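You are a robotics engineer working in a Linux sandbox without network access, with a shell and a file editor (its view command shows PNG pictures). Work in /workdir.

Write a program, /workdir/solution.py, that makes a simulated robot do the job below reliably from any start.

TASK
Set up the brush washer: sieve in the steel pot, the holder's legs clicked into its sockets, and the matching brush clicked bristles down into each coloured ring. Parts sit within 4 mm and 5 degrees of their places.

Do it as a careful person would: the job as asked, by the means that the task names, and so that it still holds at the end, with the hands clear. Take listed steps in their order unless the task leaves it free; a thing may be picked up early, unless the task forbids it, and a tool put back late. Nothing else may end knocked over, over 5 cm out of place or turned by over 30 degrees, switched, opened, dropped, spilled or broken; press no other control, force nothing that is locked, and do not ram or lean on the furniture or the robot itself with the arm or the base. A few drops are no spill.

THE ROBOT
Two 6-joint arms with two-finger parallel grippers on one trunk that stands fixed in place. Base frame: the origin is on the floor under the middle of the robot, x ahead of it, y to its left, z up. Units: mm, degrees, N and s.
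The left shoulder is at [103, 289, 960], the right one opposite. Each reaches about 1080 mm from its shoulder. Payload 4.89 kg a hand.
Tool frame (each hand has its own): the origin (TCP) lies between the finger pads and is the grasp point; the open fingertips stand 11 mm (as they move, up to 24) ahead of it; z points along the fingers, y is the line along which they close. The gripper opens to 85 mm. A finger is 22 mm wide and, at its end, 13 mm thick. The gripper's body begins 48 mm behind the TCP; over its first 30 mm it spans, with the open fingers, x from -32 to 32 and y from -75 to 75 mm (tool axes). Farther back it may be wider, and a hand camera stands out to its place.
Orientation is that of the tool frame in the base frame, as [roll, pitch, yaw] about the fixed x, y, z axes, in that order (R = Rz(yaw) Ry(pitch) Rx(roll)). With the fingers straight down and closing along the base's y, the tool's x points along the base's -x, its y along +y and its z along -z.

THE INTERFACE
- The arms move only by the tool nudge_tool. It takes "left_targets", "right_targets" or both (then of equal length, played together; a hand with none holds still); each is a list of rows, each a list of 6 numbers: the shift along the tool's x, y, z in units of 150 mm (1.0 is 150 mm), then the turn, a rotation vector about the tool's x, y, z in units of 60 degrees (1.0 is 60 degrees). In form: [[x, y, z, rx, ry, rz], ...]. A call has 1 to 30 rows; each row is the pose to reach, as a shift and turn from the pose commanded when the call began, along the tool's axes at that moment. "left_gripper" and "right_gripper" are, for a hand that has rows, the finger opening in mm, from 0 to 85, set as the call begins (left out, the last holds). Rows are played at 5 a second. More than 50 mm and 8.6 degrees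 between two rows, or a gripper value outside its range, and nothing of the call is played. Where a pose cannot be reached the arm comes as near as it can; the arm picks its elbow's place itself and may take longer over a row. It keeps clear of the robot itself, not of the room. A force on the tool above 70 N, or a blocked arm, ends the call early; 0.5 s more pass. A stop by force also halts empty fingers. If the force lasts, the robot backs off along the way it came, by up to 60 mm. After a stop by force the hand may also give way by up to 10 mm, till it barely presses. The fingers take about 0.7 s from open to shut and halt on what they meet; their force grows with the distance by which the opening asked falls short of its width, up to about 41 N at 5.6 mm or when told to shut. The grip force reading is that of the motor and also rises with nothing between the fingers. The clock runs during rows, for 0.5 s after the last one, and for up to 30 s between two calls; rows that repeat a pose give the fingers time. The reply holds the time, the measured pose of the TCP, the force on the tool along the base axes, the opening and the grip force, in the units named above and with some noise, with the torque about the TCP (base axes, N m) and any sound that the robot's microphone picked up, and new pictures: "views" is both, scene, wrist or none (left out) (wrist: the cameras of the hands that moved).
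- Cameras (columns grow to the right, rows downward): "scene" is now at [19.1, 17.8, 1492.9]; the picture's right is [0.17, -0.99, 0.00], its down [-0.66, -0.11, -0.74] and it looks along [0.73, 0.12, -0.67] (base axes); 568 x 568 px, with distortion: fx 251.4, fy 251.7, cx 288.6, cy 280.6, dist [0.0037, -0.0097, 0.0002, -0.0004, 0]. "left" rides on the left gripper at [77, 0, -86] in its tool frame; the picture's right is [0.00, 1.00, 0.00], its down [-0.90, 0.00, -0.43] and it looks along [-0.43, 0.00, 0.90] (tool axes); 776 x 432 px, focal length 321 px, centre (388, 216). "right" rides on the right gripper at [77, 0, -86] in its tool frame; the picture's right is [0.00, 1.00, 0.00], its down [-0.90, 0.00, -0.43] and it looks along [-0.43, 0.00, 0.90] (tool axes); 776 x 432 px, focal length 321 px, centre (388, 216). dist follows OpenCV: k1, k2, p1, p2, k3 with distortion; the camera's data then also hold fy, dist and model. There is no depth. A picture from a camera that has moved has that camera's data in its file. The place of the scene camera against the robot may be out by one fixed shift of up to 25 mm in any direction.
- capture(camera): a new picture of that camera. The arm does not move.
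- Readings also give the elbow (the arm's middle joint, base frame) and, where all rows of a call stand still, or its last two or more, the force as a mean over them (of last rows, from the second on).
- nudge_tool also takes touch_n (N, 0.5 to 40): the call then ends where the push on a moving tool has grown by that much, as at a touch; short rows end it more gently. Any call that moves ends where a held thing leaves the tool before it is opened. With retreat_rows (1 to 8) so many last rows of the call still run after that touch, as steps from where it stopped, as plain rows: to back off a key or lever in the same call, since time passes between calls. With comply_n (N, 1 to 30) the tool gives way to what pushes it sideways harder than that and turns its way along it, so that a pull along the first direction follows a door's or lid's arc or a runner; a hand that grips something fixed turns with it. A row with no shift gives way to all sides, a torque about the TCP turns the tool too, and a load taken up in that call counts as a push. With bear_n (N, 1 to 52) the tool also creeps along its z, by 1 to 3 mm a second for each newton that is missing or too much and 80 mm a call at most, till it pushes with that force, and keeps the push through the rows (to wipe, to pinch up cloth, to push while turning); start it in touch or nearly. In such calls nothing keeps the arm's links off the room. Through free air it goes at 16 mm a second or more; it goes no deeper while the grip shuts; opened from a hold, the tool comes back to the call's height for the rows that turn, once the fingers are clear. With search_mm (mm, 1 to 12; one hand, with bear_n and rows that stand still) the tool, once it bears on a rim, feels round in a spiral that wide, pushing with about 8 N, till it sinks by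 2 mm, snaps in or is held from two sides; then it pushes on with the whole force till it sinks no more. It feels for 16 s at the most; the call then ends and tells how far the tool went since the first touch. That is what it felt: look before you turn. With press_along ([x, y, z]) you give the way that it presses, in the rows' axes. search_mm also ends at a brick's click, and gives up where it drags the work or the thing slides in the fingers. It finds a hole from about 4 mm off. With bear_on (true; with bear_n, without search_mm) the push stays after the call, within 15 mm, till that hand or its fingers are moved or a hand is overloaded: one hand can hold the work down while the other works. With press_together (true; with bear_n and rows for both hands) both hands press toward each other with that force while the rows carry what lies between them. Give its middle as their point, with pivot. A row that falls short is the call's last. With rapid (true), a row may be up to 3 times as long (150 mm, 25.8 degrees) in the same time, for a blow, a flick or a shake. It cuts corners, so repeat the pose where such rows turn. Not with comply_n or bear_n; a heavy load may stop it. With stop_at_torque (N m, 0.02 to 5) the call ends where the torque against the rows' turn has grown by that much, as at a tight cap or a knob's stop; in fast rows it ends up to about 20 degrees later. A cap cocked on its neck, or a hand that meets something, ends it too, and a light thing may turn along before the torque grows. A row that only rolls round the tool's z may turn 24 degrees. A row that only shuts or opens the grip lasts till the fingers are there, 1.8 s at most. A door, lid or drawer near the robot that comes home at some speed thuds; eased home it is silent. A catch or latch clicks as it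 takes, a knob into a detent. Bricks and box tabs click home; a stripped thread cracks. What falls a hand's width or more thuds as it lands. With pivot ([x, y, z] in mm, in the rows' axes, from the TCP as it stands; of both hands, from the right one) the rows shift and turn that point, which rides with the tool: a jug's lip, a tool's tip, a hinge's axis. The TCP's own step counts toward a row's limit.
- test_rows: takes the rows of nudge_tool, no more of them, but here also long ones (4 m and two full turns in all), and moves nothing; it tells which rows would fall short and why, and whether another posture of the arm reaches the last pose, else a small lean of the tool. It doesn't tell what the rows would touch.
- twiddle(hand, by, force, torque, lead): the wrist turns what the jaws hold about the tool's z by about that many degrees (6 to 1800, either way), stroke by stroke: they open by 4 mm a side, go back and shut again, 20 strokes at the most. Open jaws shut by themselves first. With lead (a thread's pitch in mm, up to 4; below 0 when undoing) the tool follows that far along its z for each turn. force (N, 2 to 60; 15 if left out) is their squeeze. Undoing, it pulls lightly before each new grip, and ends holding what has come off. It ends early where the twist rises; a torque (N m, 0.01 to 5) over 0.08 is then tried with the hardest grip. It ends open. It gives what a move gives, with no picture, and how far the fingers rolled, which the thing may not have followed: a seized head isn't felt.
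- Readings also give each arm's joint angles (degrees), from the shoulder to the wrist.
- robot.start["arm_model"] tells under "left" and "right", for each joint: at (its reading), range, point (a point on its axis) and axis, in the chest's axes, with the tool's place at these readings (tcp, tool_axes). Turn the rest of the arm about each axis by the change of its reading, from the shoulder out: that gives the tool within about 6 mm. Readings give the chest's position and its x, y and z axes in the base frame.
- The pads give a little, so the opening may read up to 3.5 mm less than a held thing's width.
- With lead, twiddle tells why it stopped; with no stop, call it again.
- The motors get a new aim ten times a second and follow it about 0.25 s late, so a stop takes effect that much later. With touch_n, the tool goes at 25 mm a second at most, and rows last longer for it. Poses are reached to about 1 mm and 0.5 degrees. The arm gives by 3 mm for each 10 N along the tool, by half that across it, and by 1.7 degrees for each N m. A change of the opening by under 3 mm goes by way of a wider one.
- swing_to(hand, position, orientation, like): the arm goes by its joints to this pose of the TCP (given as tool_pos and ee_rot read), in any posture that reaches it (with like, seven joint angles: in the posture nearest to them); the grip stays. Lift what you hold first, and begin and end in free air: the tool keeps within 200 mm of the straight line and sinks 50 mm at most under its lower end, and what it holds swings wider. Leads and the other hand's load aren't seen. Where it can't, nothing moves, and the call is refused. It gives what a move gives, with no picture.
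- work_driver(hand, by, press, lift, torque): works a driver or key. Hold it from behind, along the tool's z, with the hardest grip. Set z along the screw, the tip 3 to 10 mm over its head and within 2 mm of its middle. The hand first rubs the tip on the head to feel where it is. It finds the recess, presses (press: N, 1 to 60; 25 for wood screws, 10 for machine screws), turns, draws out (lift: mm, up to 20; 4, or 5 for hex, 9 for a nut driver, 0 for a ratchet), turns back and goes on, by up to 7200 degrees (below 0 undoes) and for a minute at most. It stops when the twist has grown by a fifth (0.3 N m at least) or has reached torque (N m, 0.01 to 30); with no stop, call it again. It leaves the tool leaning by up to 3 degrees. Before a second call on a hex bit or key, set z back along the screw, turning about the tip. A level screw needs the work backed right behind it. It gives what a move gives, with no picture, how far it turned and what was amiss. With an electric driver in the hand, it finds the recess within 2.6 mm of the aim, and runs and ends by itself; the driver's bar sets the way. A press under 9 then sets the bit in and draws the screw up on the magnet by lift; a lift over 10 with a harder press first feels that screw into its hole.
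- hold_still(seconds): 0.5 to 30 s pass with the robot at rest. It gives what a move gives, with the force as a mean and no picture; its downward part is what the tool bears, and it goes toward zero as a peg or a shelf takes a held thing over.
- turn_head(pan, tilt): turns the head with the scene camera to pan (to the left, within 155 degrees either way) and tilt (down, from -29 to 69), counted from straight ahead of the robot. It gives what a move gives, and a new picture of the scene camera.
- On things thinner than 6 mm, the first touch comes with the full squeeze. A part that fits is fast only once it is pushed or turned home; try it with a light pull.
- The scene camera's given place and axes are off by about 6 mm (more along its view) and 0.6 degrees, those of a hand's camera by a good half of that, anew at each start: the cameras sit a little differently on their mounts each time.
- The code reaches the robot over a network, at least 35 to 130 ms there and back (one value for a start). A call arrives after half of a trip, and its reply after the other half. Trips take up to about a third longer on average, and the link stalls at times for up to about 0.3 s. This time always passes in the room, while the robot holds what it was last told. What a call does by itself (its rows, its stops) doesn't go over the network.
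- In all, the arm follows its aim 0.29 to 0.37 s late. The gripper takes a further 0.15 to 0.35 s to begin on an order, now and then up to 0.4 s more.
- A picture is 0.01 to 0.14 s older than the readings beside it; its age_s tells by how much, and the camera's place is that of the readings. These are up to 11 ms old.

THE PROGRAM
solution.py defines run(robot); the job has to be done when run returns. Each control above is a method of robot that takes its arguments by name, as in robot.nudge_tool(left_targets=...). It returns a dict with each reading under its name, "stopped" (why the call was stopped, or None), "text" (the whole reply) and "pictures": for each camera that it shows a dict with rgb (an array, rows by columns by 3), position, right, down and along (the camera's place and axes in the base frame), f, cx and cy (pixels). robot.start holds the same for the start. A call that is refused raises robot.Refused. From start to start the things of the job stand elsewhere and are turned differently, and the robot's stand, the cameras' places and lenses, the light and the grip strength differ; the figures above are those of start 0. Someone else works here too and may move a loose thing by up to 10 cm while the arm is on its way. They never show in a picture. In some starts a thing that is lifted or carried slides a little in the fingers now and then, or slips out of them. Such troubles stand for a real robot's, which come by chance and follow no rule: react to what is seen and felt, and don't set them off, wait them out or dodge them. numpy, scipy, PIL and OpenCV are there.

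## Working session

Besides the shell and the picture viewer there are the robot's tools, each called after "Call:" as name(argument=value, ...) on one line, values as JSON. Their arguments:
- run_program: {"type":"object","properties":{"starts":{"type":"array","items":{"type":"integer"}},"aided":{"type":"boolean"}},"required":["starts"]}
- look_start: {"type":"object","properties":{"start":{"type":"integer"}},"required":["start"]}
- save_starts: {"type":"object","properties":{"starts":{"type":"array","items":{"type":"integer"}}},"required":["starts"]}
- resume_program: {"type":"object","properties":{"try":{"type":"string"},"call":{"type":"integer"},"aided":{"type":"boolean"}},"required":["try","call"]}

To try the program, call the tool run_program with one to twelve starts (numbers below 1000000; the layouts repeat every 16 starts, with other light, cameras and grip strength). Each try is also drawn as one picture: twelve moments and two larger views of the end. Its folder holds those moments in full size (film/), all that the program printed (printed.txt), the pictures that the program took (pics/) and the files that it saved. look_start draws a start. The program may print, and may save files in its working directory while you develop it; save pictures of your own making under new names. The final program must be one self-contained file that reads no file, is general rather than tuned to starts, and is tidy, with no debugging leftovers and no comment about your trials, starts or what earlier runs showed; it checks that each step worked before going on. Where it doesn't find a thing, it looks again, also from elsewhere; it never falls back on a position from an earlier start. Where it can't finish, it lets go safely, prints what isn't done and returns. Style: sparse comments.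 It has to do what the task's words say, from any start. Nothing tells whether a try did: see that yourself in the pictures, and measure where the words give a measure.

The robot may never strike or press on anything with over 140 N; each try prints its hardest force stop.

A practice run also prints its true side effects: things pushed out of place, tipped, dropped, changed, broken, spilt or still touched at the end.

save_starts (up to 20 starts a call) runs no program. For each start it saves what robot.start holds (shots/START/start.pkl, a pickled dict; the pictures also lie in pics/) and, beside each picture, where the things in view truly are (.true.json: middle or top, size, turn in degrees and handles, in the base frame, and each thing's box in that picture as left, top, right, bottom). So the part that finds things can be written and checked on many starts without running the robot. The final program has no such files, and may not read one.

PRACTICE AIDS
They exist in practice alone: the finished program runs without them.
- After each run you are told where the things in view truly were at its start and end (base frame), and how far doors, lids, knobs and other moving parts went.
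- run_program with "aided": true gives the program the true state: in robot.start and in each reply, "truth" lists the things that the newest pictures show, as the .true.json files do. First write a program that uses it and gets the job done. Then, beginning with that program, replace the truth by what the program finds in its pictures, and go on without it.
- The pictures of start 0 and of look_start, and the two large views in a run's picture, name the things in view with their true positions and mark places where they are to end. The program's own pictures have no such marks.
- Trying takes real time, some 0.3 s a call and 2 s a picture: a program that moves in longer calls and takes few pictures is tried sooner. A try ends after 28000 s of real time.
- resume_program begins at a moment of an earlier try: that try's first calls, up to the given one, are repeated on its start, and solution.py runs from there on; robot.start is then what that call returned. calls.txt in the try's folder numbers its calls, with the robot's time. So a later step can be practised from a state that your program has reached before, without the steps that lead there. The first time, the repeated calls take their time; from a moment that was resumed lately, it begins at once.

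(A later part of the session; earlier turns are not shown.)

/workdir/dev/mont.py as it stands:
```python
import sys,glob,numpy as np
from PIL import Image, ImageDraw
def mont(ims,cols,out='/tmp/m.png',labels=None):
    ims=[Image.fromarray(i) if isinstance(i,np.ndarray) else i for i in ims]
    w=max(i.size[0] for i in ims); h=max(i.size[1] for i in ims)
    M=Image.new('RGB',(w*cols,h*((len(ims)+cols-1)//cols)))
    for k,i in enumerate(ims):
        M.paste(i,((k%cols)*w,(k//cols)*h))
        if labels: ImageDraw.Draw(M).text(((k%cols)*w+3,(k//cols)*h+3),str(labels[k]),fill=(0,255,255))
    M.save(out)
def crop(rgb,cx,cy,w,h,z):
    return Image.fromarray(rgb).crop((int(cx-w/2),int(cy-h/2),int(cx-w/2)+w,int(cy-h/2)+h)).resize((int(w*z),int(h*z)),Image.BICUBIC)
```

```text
truly, at the end (base frame, mm): steel pot middle [754.0, 105.0, 840.0], turned -180.0 degrees; round sieve middle [766.0, 253.0, 845.0], turned -14.0 degrees; brush holder middle [818.0, 426.0, 844.0], turned 132.0 degrees; red bristle brush middle [836.0, -117.0, 818.0], turned -170.0 degrees; yellow bristle brush middle [895.0, -106.0, 818.0], turned -170.0 degrees; green bristle brush middle [777.0, -127.0, 818.0], turned -170.0 degrees; paint brush middle [975.0, 180.0, 808.0], turned 92.0 degrees; gesso tub lid middle [1030.0, 370.0, 884.0], turned 0.0 degrees; gesso tub middle [1030.0, 370.0, 843.0], turned 0.0 degrees; brush rest middle [833.0, -103.0, 809.0], turned -80.0 degrees; steel parts dish middle [1100.0, 170.0, 821.0], turned 90.0 degrees; mixing cup middle [1035.0, -10.0, 838.0], turned 90.0 degrees; canvas panel middle [1025.0, 550.0, 806.0], turned 90.0 degrees; art brush middle [960.0, -100.0, 805.0], turned 93.0 degrees
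 one 
{'steel pot': {'name': 'steel pot', 'centre': [754.0, 105.0, 840.0], 'size': [116.0, 118.0, 80.0], 'yaw': -180.0, 'tilt': 0, 'foot_top_z': [800.0, 880.0]}, 'round sieve': {'name': 'round sieve', 'centre': [766.0, 253.0, 845.0], 'size': [94.0, 94.0, 90.0], 'yaw': -14.0, 'tilt': 0, 'foot_top_z': [800.0, 890.0]}, 'brush holder': {'name': 'brush holder', 'centre': [818.0, 426.0, 844.0], 'size': [110.0, 106.0, 89.0], 'yaw': 132.0, 'tilt': 0, 'foot_top_z': [800.0, 889.0]}, 'red bristle brush': {'name': 'red bristle brush', 'centre': [836.0, -117.0, 818.0], 'size': [13.0, 13.0, 223.0], 'yaw': -170.0, 'tilt': 90, 'foot_top_z': [811.0, 825.0]}, 'yellow bristle brush': {'name': 'yellow bristle brush', 'centre': [895.0, -106.0, 818.0], 'size': [13.0, 13.0, 223.0], 'yaw': -170.0, 'tilt': 90, 'foot_top_z': [811.0, 825.0]}, 'green bristle brush': {'name': 'green bristle brush', 'centre': [777.0, -127.0, 818.0], 'size': [13.0, 13.0, 223.0], 'yaw': -170.0, 'tilt': 90, 'foot_top_z': [811.0, 825.0]}, 'brush rest': {'name': 'brush rest', 'centre': [833.0, -103.0, 809.0], 'size': [102.0, 160.0, 18.0], 'yaw': -80.0, 'tilt': 0, 'foot_top_z': [800.0, 818.0]}, 'gesso tub lid': {'name': 'gesso tub lid', 'centre': [1030.0, 370.0, 884.0], 'size': [110.0, 110.0, 12.0], 'yaw': 0.0, 'tilt': 0, 'foot_top_z': [878.0, 890.0]}, 'gesso tub': {'name': 'gesso tub', 'centre': [1030.0, 370.0, 843.0], 'size': [104.0, 101.0, 85.0], 'yaw': 0.0, 'tilt': 0, 'foot_top_z': [800.0, 885.0]}, 'canvas panel': {'name': 'canvas panel', 'centre': [1025.0, 550.0, 806.0], 'size': [180.0, 180.0, 12.0], 'yaw': 90.0, 'tilt': 0, 'foot_top_z': [800.0, 812.0]}, 'paint brush': {'name': 'paint brush', 'centre': [975.0, 180.0, 808.0], 'size': [220.0, 51.0, 17.0], 'yaw': 92.0, 'tilt': 0, 'foot_top_z': [800.0, 817.0], 'handles':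 [[977.0, 116.0, 808.0]]}, 'steel parts dish': {'name': 'steel parts dish', 'centre': [1100.0, 170.0, 821.0], 'size': [150.0, 146.0, 42.0], 'yaw': 90.0, 'tilt': 0, 'foot_top_z': [800.0, 842.0]}, 'wooden mallet': {'name': 'wooden mallet', 'centre': [1210.0, 440.0, 830.0], 'size': [307.0, 115.0, 61.0], 'yaw': 90.0, 'tilt': 0, 'foot_top_z': [800.0, 861.0], 'handles': [[1210.0, 372.0, 818.0]]}, 'art brush': {'name': 'art brush', 'centre': [960.0, -100.0, 805.0], 'size': [225.0, 9.0, 10.0], 'yaw': 93.0, 'tilt': 0, 'foot_top_z': [800.0, 810.0]}, 'mixing cup': {'name': 'mixing cup', 'centre': [1035.0, -10.0, 838.0], 'size': [80.0, 78.0, 75.0], 'yaw': 90.0, 'tilt': 0, 'foot_top_z': [800.0, 875.0]}}

start 6: the program ran to its end; ended at 150 s after 73 calls; force stops 0; side effects: washer green on the floor; picture: runs/005_start6/film.png
truly, at the start (base frame, mm): steel pot middle [886.0, 212.0, 840.0], turned -90.0 degrees; round sieve middle [847.0, 387.0, 845.0], turned -21.0 degrees; brush holder middle [830.0, 529.0, 844.0], turned -1.0 degrees; red bristle brush middle [853.0, -20.0, 818.0], turned 177.0 degrees; yellow bristle brush middle [913.0, -23.0, 818.0], turned 177.0 degrees; green bristle brush middle [794.0, -17.0, 818.0], turned 177.0 degrees
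truly, at the end (base frame, mm): steel pot middle [886.0, 212.0, 840.0], turned -90.0 degrees; round sieve middle [880.0, 211.0, 849.0], turned -22.0 degrees; brush holder middle [815.0, 417.0, 845.0], turned 83.0 degrees; red bristle brush middle [853.0, -20.0, 818.0], turned 177.0 degrees; yellow bristle brush middle [913.0, -23.0, 818.0], turned 177.0 degrees; green bristle brush middle [455.0, -39.0, 7.0], turned -39.0 degrees; gesso tub lid middle [1080.0, 470.0, 884.0], turned 0.0 degrees; paint brush middle [1025.0, 280.0, 808.0], turned 92.0 degrees; gesso tub middle [1080.0, 470.0, 843.0], turned 0.0 degrees
truly, parts that move: orange clamp lever turns from 2 (shut) to 48 (open) degrees: 1.5 at the start, 1.5 to 1.5 on the way, 1.5 at the end
tle brush': {'name': 'green bristle brush', 'centre': [455.0, -39.0, 7.0], 'size': [13.0, 13.0, 223.0], 'yaw': -39.0, 'tilt': 90, 'foot_top_z': [-1.0, 14.0]}, 'brush rest': {'name': 'brush rest', 'centre': [854.0, -6.0, 809.0], 'size': [102.0, 160.0, 18.0], 'yaw': -93.0, 'tilt': 0, 'foot_top_z': [800.0, 818.0]}, 'gesso tub lid': {'name': 'gesso tub lid', 'centre': [1080.0, 470.0, 884.0], 'size': [110.0, 110.0, 12.0], 'yaw': 0.0, 'tilt': 0, 'foot_top_z': [878.0, 890.0]}, 'gesso tub': {'name': 'gesso tub', 'centre': [1080.0, 470.0, 843.0], 'size': [104.0, 101.0, 85.0], 'yaw': 0.0, 'tilt': 0, 'foot_top_z': [800.0, 885.0]}, 'canvas panel': {'name': 'canvas panel', 'centre': [1075.0, 650.0, 806.0], 'size': [180.0, 180.0, 12.0], 'yaw': 90.0, 'tilt': 0, 'foot_top_z': [800.0, 812.0]}, 'paint brush': {'name': 'paint brush', 'centre': [1025.0, 280.0, 808.0], 'size': [220.0, 51.0, 17.0], 'yaw': 92.0, 'tilt': 0, 'foot_top_z': [800.0, 817.0], 'handles': [[1027.0, 216.0, 808.0]]}, 'steel parts dish': {'name': 'steel parts dish', 'centre':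 [1150.0, 270.0, 821.0], 'size': [150.0, 146.0, 42.0], 'yaw': 90.0, 'tilt': 0, 'foot_top_z': [800.0, 842.0]}, 'mixing cup': {'name': 'mixing cup', 'centre': [1085.0, 90.0, 838.0], 'size': [80.0, 78.0, 75.0], 'yaw': 90.0, 'tilt': 0, 'foot_top_z': [800.0, 875.0]}, 'art brush': {'name': 'art brush', 'centre': [1010.0, 0.0, 805.0], 'size': [225.0, 9.0, 10.0], 'yaw': 93.0, 'tilt': 0, 'foot_top_z': [800.0, 810.0]}, 'sanding block': {'name': 'sanding block', 'centre': [1190.0, 0.0, 815.0], 'size': [110.0, 62.0, 30.0], 'yaw': 170.0, 'tilt': 0, 'foot_top_z': [800.0, 830.0]}, 'orange clamp lever': {'name': 'orange clamp lever', 'centre': [1246.0, 127.0, 812.0], 'moves': 'turns', 'axis': [0.0, -0.02, -1.0], 'pivot': [1265.0, 130.0, 812.0], 'now': 1.5, 'shut_open': [2.0, 48.0]}, 'glue tub lid': {'name': 'glue tub lid', 'centre': [1090.0, -130.0, 869.0], 'size': [86.0, 86.0, 12.0], 'yaw': 0.0, 'tilt': 0, 'foot_top_z': [863.0, 875.0]}, 'wooden mallet': {'name': 'wooden mallet', 'centre': [1260.0, 540.0, 830.0], 'size': [307.0, 115.0, 61.0], 'yaw': 90.0, 'tilt': 0, 'foot_top_z': [800.0, 861.0], 'handles': [[1260.0, 472.0, 818.0]]}, 'orange spring clamp': {'name': 'orange spring clamp', 'centre': [1291.0, 138.0, 812.0], 'size': [158.0, 25.0, 46.0], 'yaw': -99.0, 'tilt': 90, 'foot_top_z': [798.0, 825.0]}, 'glue tub': {'name': 'glue tub', 'centre': [1090.0, -130.0, 835.0], 'size': [80.0, 78.0, 70.0], 'yaw': 0.0, 'tilt': 0, 'foot_top_z': [800.0, 870.0]}}

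start 7: the program ran to its end; ended at 148 s after 71 calls; force stops 0; side effects: washer yellow is still touched; picture: runs/005_start7/film.png
truly, at the start (base frame, mm): steel pot middle [836.0, 176.0, 840.0], turned -105.0 degrees; round sieve middle [830.0, 399.0, 845.0], turned -56.0 degrees; brush holder middle [842.0, 540.0, 844.0], turned 92.0 degrees; red bristle brush middle [857.0, -60.0, 818.0], turned -164.0 degrees; yellow bristle brush middle [915.0, -44.0, 818.0], turned -164.0 degrees; green bristle brush middle [799.0, -76.0, 818.0], turned -164.0 degrees
truly, at the end (base frame, mm): steel pot middle [836.0, 177.0, 840.0], turned -105.0 degrees; round sieve middle [830.0, 178.0, 849.0], turned -55.0 degrees; brush holder middle [823.0, 172.0, 900.0], turned 135.0 degrees; red bristle brush middle [857.0, -60.0, 818.0], turned -165.0 degrees; yellow bristle brush middle [838.0, 157.0, 1048.0], turned 19.0 degrees; green bristle brush middle [849.0, 198.0, 947.0], turned 29.0 degrees; brush rest middle [853.0, -47.0, 809.0], turned -75.0 degrees; paint brush middle [1025.0, 230.0, 808.0], turned 92.0 degrees; mixing cup middle [1085.0, 40.0, 838.0], turned 90.0 degrees; art brush middle [1010.0, -50.0, 805.0], turned 93.0 degrees; gesso tub lid middle [1080.0, 420.0, 884.0], turned 0.0 degrees; steel parts dish middle [1150.0, 220.0, 821.0], turned 90.0 degrees
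truly, parts that move: orange clamp lever turns from 2 (shut) to 48 (open) degrees: 1.5 at the start, 1.5 to 1.5 on the way, 1.5 at the end
', 'centre': [1080.0, 420.0, 884.0], 'size': [110.0, 110.0, 12.0], 'yaw': 0.0, 'tilt': 0, 'foot_top_z': [878.0, 890.0]}, 'canvas panel': {'name': 'canvas panel', 'centre': [1075.0, 600.0, 806.0], 'size': [180.0, 180.0, 12.0], 'yaw': 90.0, 'tilt': 0, 'foot_top_z': [800.0, 812.0]}, 'gesso tub': {'name': 'gesso tub', 'centre': [1080.0, 420.0, 843.0], 'size': [104.0, 101.0, 85.0], 'yaw': 0.0, 'tilt': 0, 'foot_top_z': [800.0, 885.0]}, 'paint brush': {'name': 'paint brush', 'centre': [1025.0, 230.0, 808.0], 'size': [220.0, 51.0, 17.0], 'yaw': 92.0, 'tilt': 0, 'foot_top_z': [800.0, 817.0], 'handles': [[1027.0, 166.0, 808.0]]}, 'wooden mallet': {'name': 'wooden mallet', 'centre': [1260.0, 490.0, 830.0], 'size': [307.0, 115.0, 61.0], 'yaw': 90.0, 'tilt': 0, 'foot_top_z': [800.0, 861.0], 'handles': [[1260.0, 422.0, 818.0]]}, 'hand brush': {'name': 'hand brush', 'centre': [1160.0, 820.0, 839.0], 'size': [284.0, 36.0, 78.0], 'yaw': 105.0, 'tilt': 0, 'foot_top_z': [800.0, 878.0], 'handles': [[1182.0, 738.0, 863.0]]}, 'mixing cup': {'name': 'mixing cup', 'centre': [1085.0, 40.0, 838.0], 'size': [80.0, 78.0, 75.0], 'yaw': 90.0, 'tilt': 0, 'foot_top_z': [800.0, 875.0]}, 'art brush': {'name': 'art brush', 'centre': [1010.0, -50.0, 805.0], 'size': [225.0, 9.0, 10.0], 'yaw': 93.0, 'tilt': 0, 'foot_top_z': [800.0, 810.0]}, 'steel parts dish': {'name': 'steel parts dish', 'centre': [1150.0, 220.0, 821.0], 'size': [150.0, 146.0, 42.0], 'yaw': 90.0, 'tilt': 0, 'foot_top_z': [800.0, 842.0]}, 'sanding block': {'name': 'sanding block', 'centre': [1190.0, -50.0, 815.0], 'size': [110.0, 62.0, 30.0], 'yaw': 170.0, 'tilt': 0, 'foot_top_z': [800.0, 830.0]}, 'orange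 clamp lever': {'name': 'orange clamp lever', 'centre': [1246.0, 77.0, 812.0], 'moves': 'turns', 'axis': [0.0, -0.02, -1.0], 'pivot': [1265.0, 80.0, 812.0], 'now': 1.5, 'shut_open': [2.0, 48.0]}, 'glue tub lid': {'name': 'glue tub lid', 'centre': [1090.0, -180.0, 869.0], 'size': [86.0, 86.0, 12.0], 'yaw': 0.0, 'tilt': 0, 'foot_top_z': [863.0, 875.0]}, 'glue tub': {'name': 'glue tub', 'centre': [1090.0, -180.0, 835.0], 'size': [80.0, 78.0, 70.0], 'yaw': 0.0, 'tilt': 0, 'foot_top_z': [800.0, 870.0]}, 'tape measure': {'name': 'tape measure', 'centre': [1260.0, -150.0, 833.0], 'size': [72.0, 32.0, 67.0], 'yaw': 110.0, 'tilt': 1, 'foot_top_z': [800.0, 867.0]}, 'orange spring clamp': {'name': 'orange spring clamp', 'centre': [1291.0, 88.0, 812.0], 'size': [158.0, 25.0, 46.0], 'yaw': -99.0, 'tilt': 90, 'foot_top_z': [798.0, 825.0]}}

start 8: the program ran to its end; ended at 39 s after 19 calls; force stops 1, the hardest at 70 N; side effects: none; picture: runs/005_start8/film.png
truly, at the start (base frame, mm): steel pot middle [844.0, 123.0, 840.0], turned -83.0 degrees; round sieve middle [900.0, 281.0, 845.0], turned -4.0 degrees; brush holder middle [851.0, 474.0, 844.0], turned -119.0 degrees; red bristle brush middle [846.0, -118.0, 818.0], turned -176.0 degrees; yellow bristle brush middle [905.0, -114.0, 818.0], turned -176.0 degrees; green bristle brush middle [786.0, -123.0, 818.0], turned -176.0 degrees; brush rest middle [844.0, -105.0, 809.0], turned -86.0 degrees
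truly, at the end (base frame, mm): steel pot middle [843.0, -12.0, 840.0], turned -77.0 degrees; round sieve middle [836.0, 85.0, 845.0], turned -9.0 degrees; brush holder middle [851.0, 474.0, 844.0], turned -119.0 degrees; red bristle brush middle [849.0, -175.0, 817.0], turned 160.0 degrees; yellow bristle brush middle [906.0, -124.0, 818.0], turned -176.0 degrees; green bristle brush middle [786.0, -132.0, 818.0], turned -176.0 degrees; brush rest middle [844.0, -115.0, 809.0], turned -86.0 degrees; paint brush middle [1025.0, 180.0, 808.0], turned 92.0 degrees; art brush middle [1010.0, -100.0, 805.0], turned 93.0 degrees; mixing cup middle [1085.0, -10.0, 838.0], turned 90.0 degrees; steel parts dish middle [1150.0, 170.0, 821.0], turned 90.0 degrees; gesso tub lid middle [1080.0, 370.0, 884.0], turned 0.0 degrees; gesso tub middle [1080.0, 370.0, 843.0], turned 0.0 degrees; glue tub lid middle [1090.0, -230.0, 869.0], turned 0.0 degrees; sanding block middle [1190.0, -100.0, 815.0], turned 170.0 degrees; glue tub middle [1090.0, -230.0, 835.0], turned 0.0 degrees
truly, parts that move: orange clamp lever turns from 2 (shut) to 48 (open) degrees: 1.5 at the start, 1.5 to 1.5 on the way, 1.5 at the end
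ame': 'yellow bristle brush', 'centre': [906.0, -124.0, 818.0], 'size': [13.0, 13.0, 223.0], 'yaw': -176.0, 'tilt': 90, 'foot_top_z': [810.0, 826.0]}, 'green bristle brush': {'name': 'green bristle brush', 'centre': [786.0, -132.0, 818.0], 'size': [13.0, 13.0, 223.0], 'yaw': -176.0, 'tilt': 90, 'foot_top_z': [810.0, 826.0]}, 'brush rest': {'name': 'brush rest', 'centre': [844.0, -115.0, 809.0], 'size': [102.0, 160.0, 18.0], 'yaw': -86.0, 'tilt': 0, 'foot_top_z': [800.0, 818.0]}, 'gesso tub lid': {'name': 'gesso tub lid', 'centre': [1080.0, 370.0, 884.0], 'size': [110.0, 110.0, 12.0], 'yaw': 0.0, 'tilt': 0, 'foot_top_z': [878.0, 890.0]}, 'canvas panel': {'name': 'canvas panel', 'centre': [1075.0, 550.0, 806.0], 'size': [180.0, 180.0, 12.0], 'yaw': 90.0, 'tilt': 0, 'foot_top_z': [800.0, 812.0]}, 'gesso tub': {'name': 'gesso tub', 'centre': [1080.0, 370.0, 843.0], 'size': [104.0, 101.0, 85.0], 'yaw': 0.0, 'tilt': 0, 'foot_top_z': [800.0, 885.0]}, 'paint brush': {'name': 'paint brush', 'centre': [1025.0, 180.0, 808.0], 'size': [220.0, 51.0, 17.0], 'yaw': 92.0, 'tilt': 0, 'foot_top_z': [800.0, 817.0], 'handles': [[1027.0, 116.0, 808.0]]}, 'wooden mallet': {'name': 'wooden mallet', 'centre': [1260.0, 440.0, 830.0], 'size': [307.0, 115.0, 61.0], 'yaw': 90.0, 'tilt': 0, 'foot_top_z': [800.0, 861.0], 'handles': [[1260.0, 372.0, 818.0]]}, 'mixing cup': {'name': 'mixing cup', 'centre': [1085.0, -10.0, 838.0], 'size': [80.0, 78.0, 75.0], 'yaw': 90.0, 'tilt': 0, 'foot_top_z': [800.0, 875.0]}, 'art brush': {'name': 'art brush', 'centre': [1010.0, -100.0, 805.0], 'size': [225.0, 9.0, 10.0], 'yaw': 93.0, 'tilt': 0, 'foot_top_z': [800.0, 810.0]}, 'steel parts dish': {'name': 'steel parts dish', 'centre': [1150.0, 170.0, 821.0], 'size': [150.0, 146.0, 42.0], 'yaw': 90.0, 'tilt': 0, 'foot_top_z':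 [800.0, 842.0]}, 'glue tub lid': {'name': 'glue tub lid', 'centre': [1090.0, -230.0, 869.0], 'size': [86.0, 86.0, 12.0], 'yaw': 0.0, 'tilt': 0, 'foot_top_z': [863.0, 875.0]}, 'orange clamp lever': {'name': 'orange clamp lever', 'centre': [1246.0, 27.0, 812.0], 'moves': 'turns', 'axis': [0.0, -0.02, -1.0], 'pivot': [1265.0, 30.0, 812.0], 'now': 1.5, 'shut_open': [2.0, 48.0]}, 'sanding block': {'name': 'sanding block', 'centre': [1190.0, -100.0, 815.0], 'size': [110.0, 62.0, 30.0], 'yaw': 170.0, 'tilt': 0, 'foot_top_z': [800.0, 830.0]}, 'glue tub': {'name': 'glue tub', 'centre': [1090.0, -230.0, 835.0], 'size': [80.0, 78.0, 70.0], 'yaw': 0.0, 'tilt': 0, 'foot_top_z': [800.0, 870.0]}}

start 9: the program ran to its end; ended at 190 s after 99 calls; force stops 0; side effects: none; picture: runs/005_start9/film.png
truly, at the start (base frame, mm): steel pot middle [811.0, 224.0, 840.0], turned 53.0 degrees; round sieve middle [821.0, 404.0, 845.0], turned 24.0 degrees; brush holder middle [819.0, 561.0, 844.0], turned -39.0 degrees; red bristle brush middle [797.0, -20.0, 818.0], turned 172.0 degrees; yellow bristle brush middle [856.0, -28.0, 818.0], turned 172.0 degrees; green bristle brush middle [737.0, -11.0, 818.0], turned 172.0 degrees; brush rest middle [798.0, -6.0, 809.0], turned -98.0 degrees
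truly, at the end (base frame, mm): steel pot middle [811.0, 224.0, 840.0], turned 53.0 degrees; round sieve middle [816.0, 220.0, 849.0], turned 24.0 degrees; brush holder middle [825.0, 224.0, 901.0], turned -67.0 degrees; red bristle brush middle [838.0, 204.0, 947.0], turned 28.0 degrees; yellow bristle brush middle [820.0, 247.0, 947.0], turned 28.0 degrees; green bristle brush middle [791.0, 210.0, 947.0], turned 28.0 degrees; brush rest middle [798.0, -6.0, 809.0], turned -98.0 degrees; art brush middle [960.0, 0.0, 805.0], turned 93.0 degrees; paint brush middle [975.0, 280.0, 808.0], turned 92.0 degrees; mixing cup middle [1035.0, 90.0, 838.0], turned 90.0 degrees; gesso tub lid middle [1030.0, 470.0, 884.0], turned 0.0 degrees; gesso tub middle [1030.0, 470.0, 843.0], turned 0.0 degrees
truly, parts that move: orange clamp lever turns from 2 (shut) to 48 (open) degrees: 1.5 at the start, 1.5 to 1.5 on the way, 1.5 at the end
ht 150.0 err [-0.1  0.4  0.5] [0.1 0.3 0.3] z 1008.7 F [-1.1, 0.4, -0.1] w 32.2 0.0  
b_done right 151.8 err [-0.3 -0.2  0.4] [0.2 0.1 0.2] z 1050.9 F [-0.1, -0.7, 0.9] w 32.2 0.0  
{'name': 'red bristle brush', 'centre': [838.0, 204.0, 947.0], 'size': [13.0, 13.0, 223.0], 'yaw': 28.0, 'tilt': 0, 'foot_top_z': [836.0, 1059.0]}
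b_above right 157.4 err [0.6 0.5 0.9] [0.3 0.4 0.1] z 959.8 F [-0.6, 0.8, 0.2] w 32.2 0.0  
b_near right 159.1 err [-0.6  0.4  0.3] [0.2 0.3 0.1] z 874.2 F [-0.2, 0.7, 0.3] w 32.2 0.1  
b_at right 160.6 err [ 0.1  0.1 -0.1] [0.2 0.3 0.1] z 828.8 F [0.2, -0.2, -0.1] w 32.2 0.0  
b_grip right 163.0 err [0.1 0.2 0. ] [0.2 0.3 0.1] z 828.9 F [-0.1, -0.2, 0.5] w 12.2 43.1  
b_up right 164.2 err [-0.6  0.2  0.2] [0.2 0.4 0.1] z 869.1 F [-0.2, 0.3, 0.1] w 12.2 43.2  
b_back right 165.7 err [-0.9 -0.  -0.1] [0.2 0.3 0.1] z 918.8 F [0.5, -0.8, 0.2] w 12.2 43.2  
b_stage right 171.2 err [-0.2 -0.4  1.7] [-0.   0.4  0.3] z 1135.3 F [-0.3, -0.3, 0.1] w 12.2 42.9  
{'name': 'green bristle brush', 'centre': [732.0, 149.0, 1072.0], 'size': [13.0, 13.0, 223.0], 'yaw': 28.0, 'tilt': 1, 'foot_top_z': [961.0, 1184.0]}
b_fwd right 172.7 err [ 0.1 -0.9  1. ] [0.  0.3 0.2] z 1127.6 F [0.7, -0.5, -0.4] w 12.2 42.8  
b_over right 173.9 err [ 0.  -1.2  0.9] [-0.   0.4  0.3] z 1105.5 F [0.0, 0.7, 0.1] w 12.2 43.1  
{'name': 'green bristle brush', 'centre': [792.0, 209.0, 1043.0], 'size': [13.0, 13.0, 223.0], 'yaw': 28.0, 'tilt': 1, 'foot_top_z': [931.0, 1154.0]}
b_enter right 177.3 err [-0.7  0.3  1.2] [0.1 0.3 0.2] z 1070.8 F [0.4, -0.5, 0.8] w 12.2 42.5  
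b_in right 180.2 err [-0.9 -0.2  1.3] [0.3 0.4 0.2] z 1021.9 F [-1.1, -0.3, 0.1] w 12.2 42.4  
b_push right 181.4 err [-0.9 -0.2  1. ] [0.3 0.4 0.2] z 1018.6 F [0.2, -0.3, -1.0] w 12.2 42.9  
b_push right 182.7 err [-1.2  0.5  1.4] [0.3 0.3 0.2] z 1016.0 F [-0.3, -0.2, -0.2] w 12.2 42.4  
b_push right 183.9 err [-1.1  0.3  1.1] [0.3 0.3 0.2] z 1012.7 F [0.6, 0.0, 0.0] w 12.2 42.8  
b_push right 185.2 err [-0.7  0.4  1.6] [0.3 0.2 0.2] z 1010.2 F [1.0, -0.5, 1.0] w 12.2 43.1  snap
b_unload right 186.2 err [0.1 0.  0.1] [0.1 0.2 0.2] z 1010.3 F [1.1, 0.3, -1.1] w 12.2 42.8  
b_open right 188.4 err [-1.2  0.5  1.3] [0.1 0.2 0.3] z 1011.5 F [-0.1, 0.4, 0.2] w 31.9 0.0  
b_done right 190.3 err [-0.3 -0.3  0.9] [0.1 0.2 0.3] z 1053.4 F [-0.3, 0.7, 0.4] w 31.9 0.0  
{'name': 'green bristle brush', 'centre': [791.0, 210.0, 947.0], 'size': [13.0, 13.0, 223.0], 'yaw': 28.0, 'tilt': 0, 'foot_top_z': [836.0, 1059.0]}

start 10: the program ran to its end; ended at 28 s after 15 calls; force stops 0; side effects: none; picture: runs/005_start10/film.png
truly, at the start (base frame, mm): steel pot middle [816.0, 209.0, 840.0], turned 113.0 degrees; round sieve middle [800.0, 390.0, 845.0], turned 2.0 degrees; brush holder middle [825.0, 596.0, 844.0], turned -28.0 degrees; red bristle brush middle [857.0, -47.0, 818.0], turned 144.0 degrees; yellow bristle brush middle [906.0, -82.0, 818.0], turned 144.0 degrees; green bristle brush middle [809.0, -12.0, 818.0], turned 144.0 degrees
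truly, at the end (base frame, mm): steel pot middle [816.0, 209.0, 840.0], turned 113.0 degrees; round sieve middle [803.0, 390.0, 845.0], turned 16.0 degrees; brush holder middle [825.0, 596.0, 844.0], turned -28.0 degrees; red bristle brush middle [857.0, -47.0, 818.0], turned 144.0 degrees; yellow bristle brush middle [906.0, -82.0, 818.0], turned 144.0 degrees; green bristle brush middle [809.0, -12.0, 818.0], turned 144.0 degrees; gesso tub lid middle [1080.0, 420.0, 884.0], turned 0.0 degrees; gesso tub middle [1080.0, 420.0, 843.0], turned 0.0 degrees; paint brush middle [1025.0, 230.0, 808.0], turned 92.0 degrees; canvas panel middle [1075.0, 600.0, 806.0], turned 90.0 degrees; brush rest middle [865.0, -36.0, 809.0], turned -126.0 degrees; steel parts dish middle [1150.0, 220.0, 821.0], turned 90.0 degrees
 the measured one 
{'steel pot': {'name': 'steel pot', 'centre': [816.0, 209.0, 840.0], 'size': [116.0, 118.0, 80.0], 'yaw': 113.0, 'tilt': 0, 'foot_top_z': [800.0, 880.0]}, 'round sieve': {'name': 'round sieve', 'centre': [803.0, 390.0, 845.0], 'size': [94.0, 94.0, 90.0], 'yaw': 16.0, 'tilt': 0, 'foot_top_z': [800.0, 890.0]}, 'brush holder': {'name': 'brush holder', 'centre': [825.0, 596.0, 844.0], 'size': [110.0, 106.0, 89.0], 'yaw': -28.0, 'tilt': 0, 'foot_top_z': [800.0, 889.0]}, 'red bristle brush': {'name': 'red bristle brush', 'centre': [857.0, -47.0, 818.0], 'size': [13.0, 13.0, 223.0], 'yaw': 144.0, 'tilt': 90, 'foot_top_z': [811.0, 825.0]}, 'yellow bristle brush': {'name': 'yellow bristle brush', 'centre': [906.0, -82.0, 818.0], 'size': [13.0, 13.0, 223.0], 'yaw': 144.0, 'tilt': 90, 'foot_top_z': [811.0, 825.0]}, 'green bristle brush': {'name': 'green bristle brush', 'centre': [809.0, -12.0, 818.0], 'size': [13.0, 13.0, 223.0], 'yaw': 144.0, 'tilt':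 90, 'foot_top_z': [811.0, 825.0]}, 'brush rest': {'name': 'brush rest', 'centre': [865.0, -36.0, 809.0], 'size': [102.0, 160.0, 18.0], 'yaw': -126.0, 'tilt': 0, 'foot_top_z': [800.0, 818.0]}, 'canvas panel': {'name': 'canvas panel', 'centre': [1075.0, 600.0, 806.0], 'size': [180.0, 180.0, 12.0], 'yaw': 90.0, 'tilt': 0, 'foot_top_z': [800.0, 812.0]}, 'gesso tub lid': {'name': 'gesso tub lid', 'centre': [1080.0, 420.0, 884.0], 'size': [110.0, 110.0, 12.0], 'yaw': 0.0, 'tilt': 0, 'foot_top_z': [878.0, 890.0]}, 'gesso tub': {'name': 'gesso tub', 'centre': [1080.0, 420.0, 843.0], 'size': [104.0, 101.0, 85.0], 'yaw': 0.0, 'tilt': 0, 'foot_top_z': [800.0, 885.0]}, 'paint brush': {'name': 'paint brush', 'centre': [1025.0, 230.0, 808.0], 'size': [220.0, 51.0, 17.0], 'yaw': 92.0, 'tilt': 0, 'foot_top_z': [800.0, 817.0], 'handles': [[1027.0, 166.0, 808.0]]}, 'hand brush': {'name': 'hand brush', 'centre': [1160.0, 820.0, 839.0], 'size': [284.0, 36.0, 78.0], 'yaw': 105.0, 'tilt': 0, 'foot_top_z': [800.0, 878.0], 'handles': [[1182.0, 738.0, 863.0]]}, 'mixing cup': {'name': 'mixing cup', 'centre': [1085.0, 40.0, 838.0], 'size': [80.0, 78.0, 75.0], 'yaw': 90.0, 'tilt': 0, 'foot_top_z': [800.0, 875.0]}, 'art brush': {'name': 'art brush', 'centre': [1010.0, -50.0, 805.0], 'size': [225.0, 9.0, 10.0], 'yaw': 93.0, 'tilt': 0, 'foot_top_z': [800.0, 810.0]}, 'steel parts dish': {'name': 'steel parts dish', 'centre': [1150.0, 220.0, 821.0], 'size': [150.0, 146.0, 42.0], 'yaw': 90.0, 'tilt': 0, 'foot_top_z': [800.0, 842.0]}}

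start 11: the program ran to its end; ended at 195 s after 99 calls; force stops 0; side effects: none; picture: runs/005_start11/film.png
truly, at the start (base frame, mm): steel pot middle [793.0, 120.0, 840.0], turned -146.0 degrees; round sieve middle [855.0, 328.0, 845.0], turned 101.0 degrees; brush holder middle [799.0, 486.0, 844.0], turned 2.0 degrees; red bristle brush middle [809.0, -117.0, 818.0], turned -157.0 degrees; yellow bristle brush middle [864.0, -93.0, 818.0], turned -157.0 degrees; green bristle brush middle [754.0, -140.0, 818.0], turned -157.0 degrees; brush rest middle [803.0, -104.0, 809.0], turned -67.0 degrees
truly, at the end (base frame, mm): steel pot middle [793.0, 120.0, 840.0], turned -146.0 degrees; round sieve middle [789.0, 125.0, 849.0], turned 101.0 degrees; brush holder middle [793.0, 134.0, 900.0], turned -26.0 degrees; red bristle brush middle [816.0, 128.0, 946.0], turned 25.0 degrees; yellow bristle brush middle [774.0, 149.0, 946.0], turned 25.0 degrees; green bristle brush middle [777.0, 102.0, 946.0], turned 24.0 degrees; brush rest middle [803.0, -104.0, 809.0], turned -67.0 degrees; art brush middle [960.0, -100.0, 805.0], turned 93.0 degrees; paint brush middle [975.0, 180.0, 808.0], turned 92.0 degrees; mixing cup middle [1035.0, -10.0, 838.0], turned 90.0 degrees; gesso tub lid middle [1030.0, 370.0, 884.0], turned 0.0 degrees; gesso tub middle [1030.0, 370.0, 843.0], turned 0.0 degrees
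truly, parts that move: orange clamp lever turns from 2 (shut) to 48 (open) degrees: 1.5 at the start, 1.5 to 1.5 on the way, 1.5 at the end
3, 0.3, 0.3] w 32.5 0.0  
{'name': 'yellow bristle brush', 'centre': [774.0, 148.0, 946.0], 'size': [13.0, 13.0, 223.0], 'yaw': 26.0, 'tilt': 0, 'foot_top_z': [835.0, 1058.0]}
b_above right 160.4 err [-0.7 -0.7 -0.9] [ 0.1  0.3 -0.2] z 958.0 F [0.5, 0.5, 1.2] w 32.5 0.1  
b_near right 162.1 err [-1.5 -0.6  0.2] [ 0.   0.2 -0.1] z 874.1 F [0.3, 0.4, 0.0] w 32.5 0.0  
b_at right 163.7 err [-1.4 -0.6  0.4] [ 0.1  0.2 -0.1] z 829.3 F [0.2, -0.7, -0.3] w 32.5 0.2  
b_grip right 166.2 err [-1.4 -0.7  0.5] [ 0.1  0.2 -0.1] z 829.4 F [0.2, 0.3, 0.9] w 12.0 43.5  
b_up right 167.5 err [-0.8  0.5  0.2] [-0.   0.3 -0.1] z 869.1 F [-0.9, -0.6, 0.1] w 12.0 43.6  
b_back right 169.0 err [-1.5  2.3  1.7] [-0.   0.3 -0.1] z 920.6 F [-0.8, 0.0, -0.9] w 12.0 43.4  
b_stage right 173.9 err [-0.1  0.9  0.4] [ 0.3  0.1 -0.1] z 1134.0 F [0.0, -0.5, 0.0] w 12.0 43.8  
{'name': 'green bristle brush', 'centre': [701.0, 63.0, 1071.0], 'size': [13.0, 13.0, 223.0], 'yaw': 25.0, 'tilt': 1, 'foot_top_z': [960.0, 1183.0]}
b_fwd right 175.5 err [-1.4  1.8  2.1] [ 0.3  0.1 -0.1] z 1128.7 F [0.5, 1.3, -0.1] w 12.0 44.1  
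b_over right 176.8 err [-0.8  1.8  1.8] [ 0.2  0.2 -0.1] z 1106.4 F [0.4, 0.9, -1.0] w 12.0 43.8  
{'name': 'green bristle brush', 'centre': [777.0, 106.0, 1044.0], 'size': [13.0, 13.0, 223.0], 'yaw': 25.0, 'tilt': 1, 'foot_top_z': [932.0, 1156.0]}
b_enter right 180.3 err [-0.3  0.6  0.2] [ 0.2  0.2 -0.1] z 1069.8 F [-0.6, 0.4, -1.1] w 12.0 43.7  
b_in right 183.2 err [-0.6  1.7 -0.2] [ 0.1  0.1 -0.2] z 1020.4 F [-0.3, -0.7, 0.6] w 12.0 44.0  
b_push right 184.6 err [-0.4  1.1  0. ] [ 0.2  0.2 -0.1] z 1017.6 F [0.3, 0.0, -0.2] w 12.0 43.6  
b_push right 185.8 err [-0.5  1.1  1. ] [ 0.2  0.2 -0.1] z 1015.6 F [0.2, -0.1, -0.3] w 12.0 43.9  
b_push right 187.2 err [-0.6  1.3  0.6] [ 0.1  0.1 -0.2] z 1012.2 F [-0.5, 0.1, -0.2] w 12.0 43.7  
b_push right 188.5 err [-0.6  0.8  1.2] [ 0.2 -0.  -0.2] z 1009.8 F [0.5, -1.9, 2.0] w 12.0 43.7  
b_push right 189.8 err [-0.5 -0.1  3.1] [ 0.2 -0.2 -0.2] z 1008.7 F [0.4, -2.7, 4.8] w 12.0 43.6  snap
b_unload right 190.9 err [-0.2  0.8  0.5] [ 0.1  0.1 -0.3] z 1009.2 F [0.5, -1.6, -0.8] w 12.0 43.7  
b_open right 193.0 err [-0.3  1.   0.9] [ 0.1  0.1 -0.2] z 1009.6 F [-0.1, 0.1, 0.6] w 32.1 0.0  
b_done right 194.9 err [-0.1  0.8  1.4] [ 0.1  0.1 -0.2] z 1052.4 F [0.6, 0.7, 0.0] w 32.1 0.1  
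{'name': 'green bristle brush', 'centre': [777.0, 102.0, 946.0], 'size': [13.0, 13.0, 223.0], 'yaw': 24.0, 'tilt': 0, 'foot_top_z': [835.0, 1058.0]}
```

```bash
cd /workdir; for s in 0 2 5 8 10 6 7; do echo "== $s"; grep -v "^{'steel pot': " runs/005_start$s/printed.txt | sed -e "s/'size': \[[^]]*\], //g" -e 's/err .* z /z /' | tail -5 | cut -c1-260; done; echo == 6; grep -n -A12 '^h_grip' runs/005_start6/printed.txt | sed -e 's/err .* z /z /'| cut -c1-220;  echo == 3; grep -A22 '^b_grip' runs/005_start3/printed.txt | head -20| sed -e "s/'size': \[[^]]*\], //g" | cut -c1-160
```

```text
== 0
b_stage right 134.1 z 1111.7 F [0.1, -0.7, 0.1] w 0.2 29.5  
{'name': 'green bristle brush', 'centre': [770.0, -35.0, 822.0], 'yaw': -175.0, 'tilt': 86, 'foot_top_z': [806.0, 839.0]}
b_fwd right 135.7 z 1126.4 F [0.5, 0.8, 0.4] w 0.2 30.2  
b_over right 137.0 z 1104.6 F [0.7, 0.2, -0.3] w 0.2 30.3  
{'name': 'green bristle brush', 'centre': [770.0, -35.0, 822.0], 'yaw': -175.0, 'tilt': 86, 'foot_top_z': [806.0, 839.0]}
== 2
s_above left 21.4 z 960.0 F [-0.7, 0.2, -0.2] w 50.6 0.0  
s_near left 22.7 z 925.1 F [0.5, 0.1, 0.2] w 50.6 0.0  
s_at left 24.2 z 888.0 F [-0.3, 0.2, 0.0] w 50.6 0.0  
s_grip left 26.7 z 888.1 F [-0.3, -0.5, 0.2] w 15.8 37.0  
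s_up left 29.1 z 980.2 F [0.9, -0.1, -0.2] w 0.1 29.2 stopped in row 6 (left hand): the held thing left the tool; the commanded pose is now the measured one 
== 5
s_above left 18.3 z 960.0 F [-0.3, -0.5, -0.1] w 50.3 0.0  
s_near left 19.6 z 925.0 F [0.5, 0.4, 0.1] w 50.3 0.2  
s_at left 21.2 z 888.0 F [-0.6, 0.1, -0.6] w 50.3 0.1  
s_grip left 23.7 z 888.0 F [-0.3, -0.1, -0.2] w 15.6 19.8  
s_up left 25.6 z 978.2 F [-0.3, 0.8, 1.1] w 0.0 15.7 stopped in row 6 (left hand): the held thing left the tool; the commanded pose is now the measured one 
== 8
s_over left 32.0 z 941.0 F [0.1, 0.6, -1.0] w 15.5 23.2  
{'name': 'round sieve', 'centre': [837.0, 121.0, 898.0], 'yaw': -9.0, 'tilt': 0, 'foot_top_z': [853.0, 943.0]}
s_in left 35.0 z 913.0 F [0.3, 0.3, -1.7] w 15.5 23.0 stopped in row 12 (left hand): TOUCH 
s_touch left 37.2 z 909.8 F [0.6, 1.8, -1.5] w 15.5 23.7 stopped in row 8 (left hand): TOUCH 
s_open left 38.2 z 910.1 F [0.3, -0.3, 0.7] w 34.7 1.8 stopped in row 1 (left hand): the force on the tool passed its limit at 70 N (the readings are from after the stop); the commanded pose is now the measured one 
== 10
s_near left 21.2 z 926.4 F [0.2, -0.4, -0.1] w 50.2 0.1  
s_at left 22.8 z 889.0 F [0.1, 0.5, -0.6] w 50.2 0.0  
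s_grip left 25.4 z 889.2 F [0.2, -0.5, 0.5] w 15.9 44.2  
s_up left 27.4 z 979.1 F [-0.4, -0.6, 0.7] w 0.0 35.4  
s_side left 28.1 z 978.8 F [-0.1, 0.1, -0.9] w 0.0 35.5 stopped in row 1 (left hand): the held thing left the tool; the commanded pose is now the measured one 
== 6
b_stage right 146.1 z 1135.9 F [0.9, -0.4, 0.4] w 0.1 15.4  
{'name': 'red bristle brush', 'centre': [853.0, -20.0, 818.0], 'yaw': 177.0, 'tilt': 90, 'foot_top_z': [811.0, 825.0]}
b_fwd right 147.9 z 1129.0 F [-0.2, -1.2, 0.0] w 0.1 15.3  
b_over right 149.3 z 1107.9 F [-0.3, -0.2, -0.8] w 0.1 15.1  
{'name': 'red bristle brush', 'centre': [853.0, -20.0, 818.0], 'yaw': 177.0, 'tilt': 90, 'foot_top_z': [811.0, 825.0]}
== 7
b_stage right 143.9 z 1136.6 F [0.4, 1.1, 0.3] w 12.5 36.6  
{'name': 'yellow bristle brush', 'centre': [746.0, 113.0, 1077.0], 'yaw': 19.0, 'tilt': 3, 'foot_top_z': [965.0, 1189.0]}
b_fwd right 145.6 z 1129.8 F [0.3, 0.2, -0.3] w 12.5 36.5  
b_over right 147.0 z 1107.8 F [0.2, 0.5, 0.0] w 12.5 36.9  
{'name': 'yellow bristle brush', 'centre': [838.0, 157.0, 1048.0], 'yaw': 19.0, 'tilt': 3, 'foot_top_z': [937.0, 1160.0]}
== 6
24:h_grip left 52.1 z 894.1 F [-0.1, -0.2, 0.7] w 13.7 20.9  
25-h_up left 54.0 z 988.0 F [0.1, -0.2, -0.8] w 13.7 21.0  
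26-h_side left 56.8 z 988.9 F [-0.8, 0.9, -0.7] w 13.7 21.3  
27-{'name': 'brush holder', 'centre': [946.0, 348.0, 939.0], 'size': [110.0, 106.0, 89.0], 'yaw': -64.0, 'tilt': 0, 'foot_top_z': [894.0, 984.0]}
28-h_over left 58.8 z 983.0 F [-0.1, 0.0, -1.1] w 13.7 20.7  
29-{'name': 'brush holder', 'centre': [876.0, 249.0, 931.0], 'size': [110.0, 106.0, 89.0], 'yaw': -62.0, 'tilt': 2, 'foot_top_z': [885.0, 978.0]}
30-h_touch left 64.3 z 938.6 F [-0.4, 0.1, -2.1] w 13.7 20.8  
31-h_push left 65.7 z 935.2 F [-0.3, -0.3, -1.5] w 13.7 20.7  
32-h_push left 67.0 z 934.4 F [-1.4, 0.5, 1.8] w 13.7 21.3  
33-h_push left 68.3 z 932.1 F [-1.8, 2.8, 3.8] w 13.7 21.0  
34-h_push left 69.6 z 929.5 F [-2.8, 2.5, 4.7] w 14.1 21.2  
35-h_push left 70.9 z 929.4 F [0.2, 2.0, 11.0] w 14.1 21.3  
36-h_unload left 72.2 z 927.5 F [0.1, -1.0, -0.9] w 14.1 20.7  
== 3
b_grip right 86.6 err [ 3.4 -0.9  0.8] [-0.1  0.   0. ] z 829.7 F [1.1, -0.8, -0.2] w 12.0 31.0  
b_up right 87.9 err [ 2.9 -1.3  1.9] [-0.1  0.  -0.1] z 870.8 F [0.4, 0.4, -0.7] w 12.0 31.1  
b_back right 89.4 err [3.2 1.1 2.5] [-0.1  0.  -0.1] z 921.4 F [-0.8, -0.6, -1.4] w 12.0 31.0  
b_stage right 94.9 err [3.7 0.6 3.3] [ 0.3  0.2 -0.3] z 1136.9 F [0.0, 0.4, -1.0] w 11.7 31.0  
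{'name': 'yellow bristle brush', 'centre': [670.0, 53.0, 1072.0], 'yaw': 24.0, 'tilt': 1, 'foot_top_z': [960.0, 1183.0]}
b_fwd right 96.7 err [ 1.8 -1.6  2.5] [ 0.1  0.1 -0.4] z 1129.1 F [-0.3, 0.0, -0.7] w 11.7 30.7  
b_over right 98.0 err [ 2.7 -2.5  2.1] [ 0.1  0.1 -0.4] z 1106.7 F [0.0, 0.5, 0.5] w 11.7 31.1  
{'name': 'yellow bristle brush', 'centre': [783.0, 115.0, 1042.0], 'yaw': 24.0, 'tilt': 1, 'foot_top_z': [930.0, 1154.0]}
b_enter right 100.0 err [ 2.3 -0.8 -0. ] [ 0.3 -0.3 -0.3] z 1098.2 F [0.8, 0.0, 0.9] w 11.7 30.5 stopped in row 6 (right hand): TOUCH 
b_in right 101.2 err [2.  0.1 0. ] [ 0.1 -0.2 -0.2] z 1098.5 F [-0.6, 0.3, 1.4] w 11.7 31.2 stopped in row 3 (right hand): TOUCH 
b_push right 102.5 err [2.1 0.8 2.6] [ 0.  -0.5 -0.3] z 1098.1 F [-0.8, 0.7, 7.3] w 11.7 30.9  
b_push right 103.8 err [1.7 0.3 5.4] [ 0.3 -0.7 -0.3] z 1097.9 F [-0.1, 0.6, 10.5] w 11.7 30.9  
b_push right 105.0 err [2.4 0.3 8.3] [ 0.5 -0.9 -0.3] z 1097.8 F [-0.2, 0.2, 15.7] w 11.7 30.7  
b_unload right 106.1 err [3.3 0.5 0.4] [ 0.1 -0.1 -0.4] z 1098.2 F [-0.7, 0.4, 1.8] w 11.7 30.3  
b_open right 108.4 err [3.3 0.3 0. ] [ 0.1 -0.1 -0.4] z 1097.8 F [-0.4, 1.8, -0.8] w 32.1 0.0  
b_done right 110.5 err [ 2.8  0.7 -1.3] [ 0.1 -0.1 -0.4] z 1138.8 F [-0.4, 0.3, 0.6] w 32.1 0.0  
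{'name': 'yellow bristle brush', 'centre': [757.0, 101.0, 1008.0], 'yaw': 10.0, 'tilt': 17, 'foot_top_z': [899.0, 1118.0]}
b_above right 116.2 err [ 1.3  2.7 -0.6] [-0.   0.   0.1] z 958.3 F [0.9, 0.9, -0.1] w 32.1 0.0  
b_near right 117.9 err [ 3.8 -0.  -2.5] [-0.  -0.1  0.2] z 871.4 F [-0.7, 0.1, -0.7] w 32.1 0.0  
b_at right 119.4 err [ 1.7 -0.1 -0.3] [-0.  -0.1  0.2] z 828.6 F [0.1, 0.4, 0.9] w 32.1 0.0  
```

```bash
cd /workdir/dev; python3 -c "
import pickle
from mont import *
I=[];T=[]
for s in range(12):
    L=pickle.load(open(f'../runs/005_start{s}/log.pkl','rb'))
    D={t:r for t,r in L[::-1] if r.get('pictures')}
    I.append(crop(D['surveyL']['pictures']['left']['rgb'],388,150,500,300,1)); T.append(s)
mont(I,4,'/tmp/m.png',T)
"
```

```text
(no output)
```

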